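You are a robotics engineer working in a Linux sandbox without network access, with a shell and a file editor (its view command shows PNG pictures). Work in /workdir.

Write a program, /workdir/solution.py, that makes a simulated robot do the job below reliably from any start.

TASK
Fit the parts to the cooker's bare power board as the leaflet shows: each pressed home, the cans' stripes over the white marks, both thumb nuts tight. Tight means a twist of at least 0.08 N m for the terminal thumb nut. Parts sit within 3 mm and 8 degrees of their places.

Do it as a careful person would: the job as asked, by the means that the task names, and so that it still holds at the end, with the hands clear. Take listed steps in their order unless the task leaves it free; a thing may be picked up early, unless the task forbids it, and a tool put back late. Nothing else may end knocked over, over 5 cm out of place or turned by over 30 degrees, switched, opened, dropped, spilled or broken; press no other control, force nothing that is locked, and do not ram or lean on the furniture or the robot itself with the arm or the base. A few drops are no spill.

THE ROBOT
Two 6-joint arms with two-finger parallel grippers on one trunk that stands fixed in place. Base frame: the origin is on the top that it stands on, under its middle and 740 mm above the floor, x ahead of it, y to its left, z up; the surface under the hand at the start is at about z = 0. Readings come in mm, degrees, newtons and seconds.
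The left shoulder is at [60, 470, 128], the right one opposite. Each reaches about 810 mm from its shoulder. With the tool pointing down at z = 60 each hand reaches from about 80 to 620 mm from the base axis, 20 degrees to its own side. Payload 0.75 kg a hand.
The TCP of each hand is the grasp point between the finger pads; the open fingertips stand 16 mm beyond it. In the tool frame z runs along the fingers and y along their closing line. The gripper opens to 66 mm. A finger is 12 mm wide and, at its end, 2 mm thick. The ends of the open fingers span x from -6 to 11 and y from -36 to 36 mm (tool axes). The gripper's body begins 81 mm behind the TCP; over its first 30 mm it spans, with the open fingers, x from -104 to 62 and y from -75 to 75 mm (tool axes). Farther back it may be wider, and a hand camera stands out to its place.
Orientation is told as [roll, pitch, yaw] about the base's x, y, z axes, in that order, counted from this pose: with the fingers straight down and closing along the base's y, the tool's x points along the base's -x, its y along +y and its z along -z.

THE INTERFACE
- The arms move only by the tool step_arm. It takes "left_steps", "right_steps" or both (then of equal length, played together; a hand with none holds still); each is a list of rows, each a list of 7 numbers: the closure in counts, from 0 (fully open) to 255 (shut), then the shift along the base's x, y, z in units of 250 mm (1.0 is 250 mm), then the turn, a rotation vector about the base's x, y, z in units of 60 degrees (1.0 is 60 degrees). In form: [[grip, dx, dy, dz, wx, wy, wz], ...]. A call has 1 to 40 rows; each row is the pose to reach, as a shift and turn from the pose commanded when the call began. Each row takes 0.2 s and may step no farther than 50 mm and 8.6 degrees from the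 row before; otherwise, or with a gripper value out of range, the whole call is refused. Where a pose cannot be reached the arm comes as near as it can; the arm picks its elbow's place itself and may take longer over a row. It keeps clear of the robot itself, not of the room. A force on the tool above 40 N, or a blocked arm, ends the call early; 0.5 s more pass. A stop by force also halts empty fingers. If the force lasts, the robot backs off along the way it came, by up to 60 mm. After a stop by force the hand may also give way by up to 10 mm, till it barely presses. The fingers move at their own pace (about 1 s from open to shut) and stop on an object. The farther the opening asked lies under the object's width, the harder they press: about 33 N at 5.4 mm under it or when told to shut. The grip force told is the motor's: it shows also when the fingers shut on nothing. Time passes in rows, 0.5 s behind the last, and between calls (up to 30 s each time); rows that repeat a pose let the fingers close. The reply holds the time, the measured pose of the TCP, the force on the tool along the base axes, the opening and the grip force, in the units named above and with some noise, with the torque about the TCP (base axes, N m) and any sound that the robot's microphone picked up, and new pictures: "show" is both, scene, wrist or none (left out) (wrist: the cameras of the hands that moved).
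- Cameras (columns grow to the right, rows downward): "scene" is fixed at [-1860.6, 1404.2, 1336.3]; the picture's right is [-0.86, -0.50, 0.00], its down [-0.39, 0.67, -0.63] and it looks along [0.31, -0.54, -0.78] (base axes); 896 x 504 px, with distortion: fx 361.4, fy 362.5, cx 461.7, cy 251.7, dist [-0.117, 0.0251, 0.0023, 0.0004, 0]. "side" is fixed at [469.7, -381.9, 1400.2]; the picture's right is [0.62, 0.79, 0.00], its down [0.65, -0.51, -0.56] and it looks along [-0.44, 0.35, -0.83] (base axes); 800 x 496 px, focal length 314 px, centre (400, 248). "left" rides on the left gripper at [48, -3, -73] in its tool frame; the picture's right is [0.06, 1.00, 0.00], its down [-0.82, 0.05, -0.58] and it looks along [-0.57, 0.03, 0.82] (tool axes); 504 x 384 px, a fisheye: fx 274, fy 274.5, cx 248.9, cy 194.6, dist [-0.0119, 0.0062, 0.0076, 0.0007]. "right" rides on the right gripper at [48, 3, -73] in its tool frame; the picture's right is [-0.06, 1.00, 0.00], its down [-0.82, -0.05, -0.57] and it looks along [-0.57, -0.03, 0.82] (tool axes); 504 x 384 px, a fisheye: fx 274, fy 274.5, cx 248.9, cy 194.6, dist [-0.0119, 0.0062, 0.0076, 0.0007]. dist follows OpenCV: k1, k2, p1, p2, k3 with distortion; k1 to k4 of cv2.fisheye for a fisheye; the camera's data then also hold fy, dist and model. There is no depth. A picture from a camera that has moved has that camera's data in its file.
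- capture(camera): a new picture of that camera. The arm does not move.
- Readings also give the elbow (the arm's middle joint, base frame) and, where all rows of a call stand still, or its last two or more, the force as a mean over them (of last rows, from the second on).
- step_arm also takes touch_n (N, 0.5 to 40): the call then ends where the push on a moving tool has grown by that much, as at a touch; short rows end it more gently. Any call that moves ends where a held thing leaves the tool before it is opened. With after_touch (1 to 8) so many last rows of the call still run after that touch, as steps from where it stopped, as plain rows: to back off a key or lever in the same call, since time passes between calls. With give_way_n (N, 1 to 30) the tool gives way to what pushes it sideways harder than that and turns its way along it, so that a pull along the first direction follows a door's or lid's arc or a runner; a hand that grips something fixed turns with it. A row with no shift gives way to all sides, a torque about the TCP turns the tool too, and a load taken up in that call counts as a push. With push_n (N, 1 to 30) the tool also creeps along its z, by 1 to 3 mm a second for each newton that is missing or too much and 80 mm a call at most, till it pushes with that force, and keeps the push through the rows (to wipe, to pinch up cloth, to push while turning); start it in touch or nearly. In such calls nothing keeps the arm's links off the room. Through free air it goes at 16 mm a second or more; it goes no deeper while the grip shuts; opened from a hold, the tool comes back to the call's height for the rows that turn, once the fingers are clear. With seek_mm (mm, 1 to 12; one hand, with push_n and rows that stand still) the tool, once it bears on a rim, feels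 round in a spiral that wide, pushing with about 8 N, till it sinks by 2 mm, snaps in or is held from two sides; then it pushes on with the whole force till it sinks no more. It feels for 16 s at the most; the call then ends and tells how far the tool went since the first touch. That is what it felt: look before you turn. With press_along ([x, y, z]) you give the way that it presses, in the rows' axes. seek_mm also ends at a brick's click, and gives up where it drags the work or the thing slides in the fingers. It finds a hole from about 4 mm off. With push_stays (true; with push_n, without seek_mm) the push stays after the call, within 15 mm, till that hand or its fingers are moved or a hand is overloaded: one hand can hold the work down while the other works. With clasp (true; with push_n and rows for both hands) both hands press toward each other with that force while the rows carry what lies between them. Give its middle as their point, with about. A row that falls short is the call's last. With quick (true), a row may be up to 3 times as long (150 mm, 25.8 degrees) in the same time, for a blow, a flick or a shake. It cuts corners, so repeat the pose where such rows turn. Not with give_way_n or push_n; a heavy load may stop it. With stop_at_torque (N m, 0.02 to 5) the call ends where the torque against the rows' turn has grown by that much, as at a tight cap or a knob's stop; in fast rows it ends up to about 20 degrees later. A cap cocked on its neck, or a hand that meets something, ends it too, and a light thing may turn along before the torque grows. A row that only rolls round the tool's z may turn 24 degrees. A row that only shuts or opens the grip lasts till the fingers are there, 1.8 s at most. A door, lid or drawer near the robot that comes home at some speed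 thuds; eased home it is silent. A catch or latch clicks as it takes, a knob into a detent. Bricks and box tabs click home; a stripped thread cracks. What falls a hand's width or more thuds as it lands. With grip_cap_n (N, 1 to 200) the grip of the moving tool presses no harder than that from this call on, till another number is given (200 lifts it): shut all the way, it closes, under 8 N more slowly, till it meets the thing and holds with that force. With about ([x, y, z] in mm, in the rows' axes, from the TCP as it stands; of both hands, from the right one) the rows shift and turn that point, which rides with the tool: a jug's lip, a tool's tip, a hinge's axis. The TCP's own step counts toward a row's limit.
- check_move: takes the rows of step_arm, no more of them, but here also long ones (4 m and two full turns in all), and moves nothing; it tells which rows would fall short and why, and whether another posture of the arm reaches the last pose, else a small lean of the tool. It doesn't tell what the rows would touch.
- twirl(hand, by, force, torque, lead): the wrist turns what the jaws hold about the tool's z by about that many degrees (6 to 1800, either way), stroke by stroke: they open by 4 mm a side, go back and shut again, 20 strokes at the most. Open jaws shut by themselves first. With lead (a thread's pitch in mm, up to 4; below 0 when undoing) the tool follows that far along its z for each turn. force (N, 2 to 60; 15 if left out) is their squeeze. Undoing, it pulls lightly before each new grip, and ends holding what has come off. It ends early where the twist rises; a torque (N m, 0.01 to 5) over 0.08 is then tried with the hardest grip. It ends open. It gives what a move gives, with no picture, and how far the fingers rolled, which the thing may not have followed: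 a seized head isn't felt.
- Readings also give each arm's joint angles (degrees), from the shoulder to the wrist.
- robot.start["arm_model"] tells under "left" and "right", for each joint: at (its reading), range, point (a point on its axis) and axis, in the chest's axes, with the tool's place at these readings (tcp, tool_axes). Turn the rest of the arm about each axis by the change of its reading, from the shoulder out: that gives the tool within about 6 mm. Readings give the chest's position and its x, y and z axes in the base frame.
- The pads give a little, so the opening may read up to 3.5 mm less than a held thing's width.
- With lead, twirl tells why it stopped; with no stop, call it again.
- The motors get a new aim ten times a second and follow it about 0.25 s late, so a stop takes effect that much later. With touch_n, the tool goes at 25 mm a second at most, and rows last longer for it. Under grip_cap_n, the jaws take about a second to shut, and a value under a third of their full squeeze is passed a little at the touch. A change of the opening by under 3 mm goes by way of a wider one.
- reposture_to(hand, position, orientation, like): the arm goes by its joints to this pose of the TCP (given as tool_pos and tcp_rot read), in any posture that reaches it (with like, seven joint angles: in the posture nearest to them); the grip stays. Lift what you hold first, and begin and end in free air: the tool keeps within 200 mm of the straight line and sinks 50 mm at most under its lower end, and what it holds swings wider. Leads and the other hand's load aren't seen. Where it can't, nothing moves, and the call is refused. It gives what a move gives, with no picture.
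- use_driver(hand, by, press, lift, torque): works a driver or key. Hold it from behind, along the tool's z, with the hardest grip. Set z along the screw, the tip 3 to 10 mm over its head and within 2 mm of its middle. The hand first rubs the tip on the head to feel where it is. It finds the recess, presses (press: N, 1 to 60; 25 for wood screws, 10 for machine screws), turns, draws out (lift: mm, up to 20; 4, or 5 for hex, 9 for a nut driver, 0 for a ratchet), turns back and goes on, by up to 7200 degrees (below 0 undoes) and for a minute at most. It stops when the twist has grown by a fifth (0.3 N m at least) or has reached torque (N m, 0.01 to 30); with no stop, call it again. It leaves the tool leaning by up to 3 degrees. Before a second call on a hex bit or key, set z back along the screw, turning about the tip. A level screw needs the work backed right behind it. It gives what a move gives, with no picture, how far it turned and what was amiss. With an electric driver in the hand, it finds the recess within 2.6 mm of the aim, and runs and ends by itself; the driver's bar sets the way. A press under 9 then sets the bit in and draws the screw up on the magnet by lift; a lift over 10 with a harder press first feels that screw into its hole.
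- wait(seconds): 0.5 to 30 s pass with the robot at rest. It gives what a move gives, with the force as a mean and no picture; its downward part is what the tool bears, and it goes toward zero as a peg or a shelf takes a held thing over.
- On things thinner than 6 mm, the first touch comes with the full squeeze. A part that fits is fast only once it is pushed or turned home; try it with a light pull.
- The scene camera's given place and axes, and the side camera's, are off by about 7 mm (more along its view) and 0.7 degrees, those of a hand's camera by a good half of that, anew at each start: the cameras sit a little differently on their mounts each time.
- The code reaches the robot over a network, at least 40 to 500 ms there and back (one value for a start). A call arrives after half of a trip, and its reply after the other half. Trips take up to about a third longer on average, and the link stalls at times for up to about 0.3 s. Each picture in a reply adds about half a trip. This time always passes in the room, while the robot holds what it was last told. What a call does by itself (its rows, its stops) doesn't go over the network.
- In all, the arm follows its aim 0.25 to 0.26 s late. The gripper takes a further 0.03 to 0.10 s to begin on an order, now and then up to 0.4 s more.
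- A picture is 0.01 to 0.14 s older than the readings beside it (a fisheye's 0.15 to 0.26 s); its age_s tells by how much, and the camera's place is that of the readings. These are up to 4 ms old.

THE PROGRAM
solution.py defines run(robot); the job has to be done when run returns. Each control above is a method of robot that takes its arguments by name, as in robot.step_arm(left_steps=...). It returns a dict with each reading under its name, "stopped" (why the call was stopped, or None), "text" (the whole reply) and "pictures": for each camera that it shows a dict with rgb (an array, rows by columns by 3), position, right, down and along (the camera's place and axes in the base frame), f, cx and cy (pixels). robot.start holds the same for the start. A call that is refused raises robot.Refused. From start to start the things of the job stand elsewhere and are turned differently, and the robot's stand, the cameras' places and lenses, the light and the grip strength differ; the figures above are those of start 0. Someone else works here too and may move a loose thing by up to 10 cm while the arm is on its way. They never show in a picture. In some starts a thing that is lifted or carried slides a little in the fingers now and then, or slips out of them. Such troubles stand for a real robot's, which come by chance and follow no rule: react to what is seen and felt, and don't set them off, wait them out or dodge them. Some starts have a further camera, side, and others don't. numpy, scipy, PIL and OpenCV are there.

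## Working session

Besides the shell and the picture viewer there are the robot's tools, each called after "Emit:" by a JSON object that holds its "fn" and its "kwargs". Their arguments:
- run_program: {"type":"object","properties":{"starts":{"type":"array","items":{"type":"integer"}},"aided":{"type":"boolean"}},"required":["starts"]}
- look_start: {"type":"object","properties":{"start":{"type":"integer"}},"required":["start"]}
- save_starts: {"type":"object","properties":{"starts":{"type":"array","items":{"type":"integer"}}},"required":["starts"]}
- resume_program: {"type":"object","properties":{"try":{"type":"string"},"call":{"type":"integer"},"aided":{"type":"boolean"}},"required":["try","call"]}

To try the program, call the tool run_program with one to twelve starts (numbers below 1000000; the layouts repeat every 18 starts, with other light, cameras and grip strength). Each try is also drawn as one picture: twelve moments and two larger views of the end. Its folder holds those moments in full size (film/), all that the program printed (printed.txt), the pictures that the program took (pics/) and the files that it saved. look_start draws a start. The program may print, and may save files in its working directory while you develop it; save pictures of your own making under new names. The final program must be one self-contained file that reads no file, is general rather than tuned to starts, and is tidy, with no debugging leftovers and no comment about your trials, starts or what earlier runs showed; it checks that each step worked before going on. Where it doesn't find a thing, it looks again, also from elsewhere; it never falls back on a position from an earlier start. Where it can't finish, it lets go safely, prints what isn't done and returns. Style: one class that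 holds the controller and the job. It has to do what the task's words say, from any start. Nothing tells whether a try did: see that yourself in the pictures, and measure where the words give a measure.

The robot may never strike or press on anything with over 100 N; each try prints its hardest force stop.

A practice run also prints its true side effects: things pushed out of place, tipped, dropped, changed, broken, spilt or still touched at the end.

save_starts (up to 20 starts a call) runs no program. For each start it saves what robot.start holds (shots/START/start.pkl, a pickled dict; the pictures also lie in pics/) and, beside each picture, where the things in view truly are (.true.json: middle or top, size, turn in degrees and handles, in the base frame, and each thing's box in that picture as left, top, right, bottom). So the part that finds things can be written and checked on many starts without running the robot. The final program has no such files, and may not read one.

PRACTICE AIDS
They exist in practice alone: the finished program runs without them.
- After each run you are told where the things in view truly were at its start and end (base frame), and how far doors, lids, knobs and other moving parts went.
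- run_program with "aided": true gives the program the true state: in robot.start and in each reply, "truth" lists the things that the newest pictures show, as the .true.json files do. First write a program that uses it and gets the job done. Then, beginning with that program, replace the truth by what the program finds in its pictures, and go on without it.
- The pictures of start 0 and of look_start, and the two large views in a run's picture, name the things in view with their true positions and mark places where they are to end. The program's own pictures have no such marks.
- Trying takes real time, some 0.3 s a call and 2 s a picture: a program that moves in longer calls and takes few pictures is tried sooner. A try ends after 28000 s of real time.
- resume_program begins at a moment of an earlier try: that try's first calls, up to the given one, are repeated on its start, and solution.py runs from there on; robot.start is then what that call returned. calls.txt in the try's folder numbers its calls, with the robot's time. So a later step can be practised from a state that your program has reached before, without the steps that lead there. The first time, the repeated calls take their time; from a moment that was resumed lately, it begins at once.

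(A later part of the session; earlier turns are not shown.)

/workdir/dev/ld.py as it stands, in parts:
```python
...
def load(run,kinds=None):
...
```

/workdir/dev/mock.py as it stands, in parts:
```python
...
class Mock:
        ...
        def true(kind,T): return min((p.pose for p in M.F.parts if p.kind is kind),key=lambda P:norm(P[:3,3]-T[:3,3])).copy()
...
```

```bash
cd /workdir/dev; sed -n 3000,3040p ../runs/019_start44/log.txt | cut -c1-230; cat e6.py | head -40; cat build.py; python3 - <<'E'
import pickle,glob,json
for s in (8,11,10,7,0):
    try:
        t=json.load(open(glob.glob(f'/workdir/shots/{s}/pics/*right*.true.json')[0]))
    except Exception as e: print(s,e); continue
    T={}
    for f in glob.glob(f'/workdir/shots/{s}/pics/*.true.json'):
        t=json.load(open(f)); t=t if isinstance(t,list) else t.get('things',t)
        for x in t: T[(x['name'],tuple(x.get('centre') or x.get('top')))]=x
    print(s,[(k[0][:9],k[1],v.get('tilt')) for k,v in T.items() if 'blue can' in k[0] or 'sink' in k[0] or 'black box' in k[0]])
E
```

```text
n617 #1573 ==== blue can  t=4448 real=6180
  #1574 4451s l look_at/close_views/travel [133.5, 156.7, 73.1] [-4.3, 22.9, -59.5] F [2.9, -7.6, 0.4] op 15.0 0.1  
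  view 800 left blue can
  #1575 4454s l look_at/close_views/travel [212.5, 248.0, 87.1] [19.2, -21.9, -56.5] F [1.6, -3.0, 2.7] op 15.0 0.0  
  view 801 left blue can
  #1576 4457s l look_at/close_views/travel [257.7, 222.3, 69.0] [-3.6, 21.7, -59.4] F [-0.3, 0.6, -0.8] op 15.0 0.0  
  view 802 left blue can
n618 #1576 inspect at[178.1 241.7 30.4] up[-0.0 -0.0 1.0] TRUE[5.1 -3.7 1.1] tilt 0 score=55.77 share=0.64 lead=7.10
n619 #1576 misfit  beside=246.68 above=-20.01 turned=23.85
n620 #1576 chain L 0.2 (w12 t0 p[0.0 0.0 10.0]) picktilt 2 
  #1577 4462s l advance/pick/set_opening [258.0, 222.2, 69.3] [-3.6, 21.6, -59.4] F [-1.5, 0.7, -2.2] op 26.1 0.0  
  #1578 4465s l pick/go/travel [178.8, 225.8, 81.3] [-6.2, -2.1, -60.3] F [3.3, -5.2, 2.6] op 26.1 0.0  
  view 803 left blue can
n621 #1578 pregrasp d[-0.5 -0.3 -0.3] r[0.1 -0.3 0.4] TRUE[5.6 -4.0 1.4] tilt 0 share=0.73 opening=26.50 room=[6.0 6.0 6.0 6.0]
  #1579 4467s l pick/creep [177.8, 227.6, 62.6] [-5.9, -2.0, -59.5] F [0.3, -1.3, -2.2] op 26.1 0.0  
  #1580 4469s l pick/creep [178.1, 226.4, 46.9] [-5.8, -2.3, -59.3] F [3.9, -4.5, 0.4] op 26.1 0.1 touch_n=25 
  #1581 4470s l pick/creep/settle [177.7, 226.8, 46.8] [-5.9, -2.1, -59.3] F [1.5, -1.4, -0.8] op 26.1 0.0  
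  #1582 4472s l pick/creep/settle [177.3, 226.5, 46.8] [-5.9, -2.1, -59.2] F [-0.1, 0.0, -2.7] op 26.1 0.1  
  #1583 4473s l pick/creep/settle [176.8, 227.7, 45.9] [-5.8, -2.0, -59.2] F [-0.8, 0.8, -1.7] op 26.1 0.0  
  #1584 4474s l pick/take/set_opening [177.1, 228.2, 46.1] [-5.6, -1.9, -59.3] F [-0.2, -1.1, 0.0] op 11.4 32.2  
n622 #1584 take  off=[0.5 -0.3 0.5] opening=11.40 width=12.50
  #1585 4476s l pick/slide [176.2, 229.5, 57.5] [-5.7, -1.4, -59.9] F [0.3, -0.7, -13.5] op 11.1 33.2  
  #1586 4477s l pick/slide [178.8, 226.2, 69.3] [-5.6, -2.9, -59.9] F [1.3, -0.2, 7.0] op 0.0 25.3  stopped in row 2 (left hand): the held thing left the tool; the commanded pose is now the measured one
! #1586 l pick/slide stopped in row 2 (left hand): the held thing left the tool; the commanded pose is now the measured one
  #1587 4478s l slide/relax/resync [179.0, 226.2, 68.9] [-5.6, -3.0, -59.9] F [1.7, -0.7, -3.5] op 0.0 25.5  
n623 #1587 TROUBLE  why=the blue can left the fingers
  #1588 4480s l back_off/slide [178.4, 226.2, 104.4] [-5.9, -3.0, -60.5] F [-1.2, 2.7, -3.3] op 0.0 25.2  
  #1589 4482s l look_at/close_views/travel [136.9, 158.7, 71.6] [-4.4, 23.3, -59.3] F [-1.1, 2.7, -2.3] op 0.0 24.8  
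  view 804 left blue can
  #1590 4485s l look_at/close_views/travel [214.8, 245.6, 85.3] [19.4, -21.7, -56.5] F [-0.3, -1.3, 1.0] op 0.0 25.3  
  view 805 left blue can
  #1591 4488s l look_at/close_views/travel [259.8, 221.1, 69.0] [-3.4, 21.6, -59.3] F [-2.8, 4.2, -1.6] op 0.0 25.1  
  view 806 left blue can
n624 #1591 inspect at[177.5 242.1 29.5] up[0.0 -0.0 1.0] TRUE[5.5 -4.0 2.0] tilt 0 score=61.34 share=0.67 lead=6.62
n625 #1591 misfit  beside=246.88 above=-20.84 turned=23.58
n626 #1591 chain L 1.4 (w12 t0 p[0.0 0.0 16.5]) picktilt 1 
  #1592 4494s l advance/pick/set_opening [260.4, 220.6, 69.6] [-3.4, 21.5, -59.3] F [-3.9, 4.8, -2.7] op 26.1 0.1  
  #1593 4496s l pick/go/travel [174.1, 227.4, 84.8] [-2.3, -5.6, -90.3] F [2.6, -2.5, -1.3] op 26.1 0.0  
  view 807 left blue can
n627 #1593 pregrasp d[0.3 -0.0 0.0] r[-0.1 0.1 0.6] TRUE[5.4 -3.7 1.9] tilt 0 share=0.75 opening=26.50 room=[6.0 6.0 6.0 6.0]
  #1594 4499s l pick/creep [174.4, 226.1, 63.1] [-2.3, -5.5, -89.6] F [3.8, -5.3, 0.6] op 26.1 0.1  
def run(robot):
    F, i = resume(robot, '016_start33', 154); part = F.parts[i]; arm = F.arms[1]
    top = part.pose[:3, 3].copy(); top[Z] = 61.5 + 16
    q = backward(arm, pose(turn(Z, bearing(top - arm.shoulder)) @ DOWN, top)); s = arm.sense[5]; q[5] = -150 * s; tool = forward(arm, q)
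    F.set_opening(arm, 24); F.go(arm, shift(z=25) @ tool); F.creep(arm, tool, 0.4)
    def tq(n=3):
        out = []
        for _ in range(n): F.play(arm, [arm.aim] * 3); out.append(F.read(arm, 'ft_torque')[Z])
        return np.round(out, 2).tolist()
    base = arm.aim.copy()
    for k, cap in enumerate([15] * 9 + [22, 22, 200, 200]):
        op = F.set_opening(arm, 0, grip_cap_n=cap); a = base.copy(); a[5] = 150 * s
        start = forward(arm, arm.aim); P = forward(arm, np.linspace(arm.aim, a, 39)[1:]); T = []; st = None
        for j in range(3):
            start = forward(arm, arm.aim); Q = np.linspace(arm.aim, arm.aim + [0, 0, 0, 0, 0, 100 * s], 14)[1:]; P = forward(arm, Q)
            rows = np.c_[np.full(13, arm.grip), np.zeros((13, 3)), spin_vector(P[:, :3, :3] @ start[:3, :3].T) / 60]
            o = F.call('step_arm', right_steps=rows.tolist(), stop_at_torque=0.1); arm.aim = Q[-1]; T.append(F.read(arm, 'ft_torque')[Z])
            if o['stopped']: st = o['stopped']; break
        t = tq(); q5 = F.joints(arm)[5]; off = F.tool(arm)[:3, 3] - top
        if st: b = base.copy(); b[5] = F.fine_joints(arm)[5]; F.resync(arm, b)
        F.set_opening(arm, 24); F.play(arm, [base], show='wrist'); v = F.view(arm)
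        F.log('S', k, cap, op, np.round(T, 2).tolist(), t, 'q5 %.0f' % q5, off, st, [(t['centre'], t['yaw']) for t in v.truth if 'nut' in t['name'] and t['centre'][2] > 45 or 'holder' in t['name']], F.sounds)
import glob,sys
src=''.join(open(f).read() for f in sorted(glob.glob('/workdir/src/[0-9]*.py')))
open('/workdir/dev/full.py','w').write(src)
if len(sys.argv)>1:
    if sys.argv[1]!='final': src+='\n\n'+''.join(open(f'/workdir/dev/{n}.py').read()+'\n' for n in ['dbg']+sys.argv[1:])
    open('/workdir/solution.py','w').write(src)
8 [('finned he', (121.0, 222.0, 21.0), 0), ('black box', (427.0, 100.0, 17.0), 180), ('blue can ', (183.0, 238.0, 28.0), 0)]
11 [('finned he', (408.0, 215.0, 22.0), 13), ('black box', (444.0, 23.0, 9.0), 90), ('blue can ', (211.0, 322.0, 6.0), 90), ('blue can ', (232.0, -282.0, 28.0), 0)]
10 [('finned he', (381.0, 189.0, 30.0), 1), ('black box', (366.0, -327.0, 13.0), 48), ('blue can ', (88.0, 151.0, 6.0), 90), ('blue can ', (439.0, -85.0, 6.0), 90)]
7 [('finned he', (462.0, 79.0, 17.0), 96), ('black box', (287.0, -223.0, 31.0), 0), ('blue can ', (474.0, 284.0, 6.0), 90), ('blue can ', (183.0, 208.0, 18.0), 90)]
0 [('finned he', (161.0, 297.0, 20.0), 25), ('black box', (373.0, -355.0, 9.0), 90), ('blue can ', (216.0, -149.0, 18.0), 90), ('blue can ', (230.0, -338.0, 6.0), 90)]
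```

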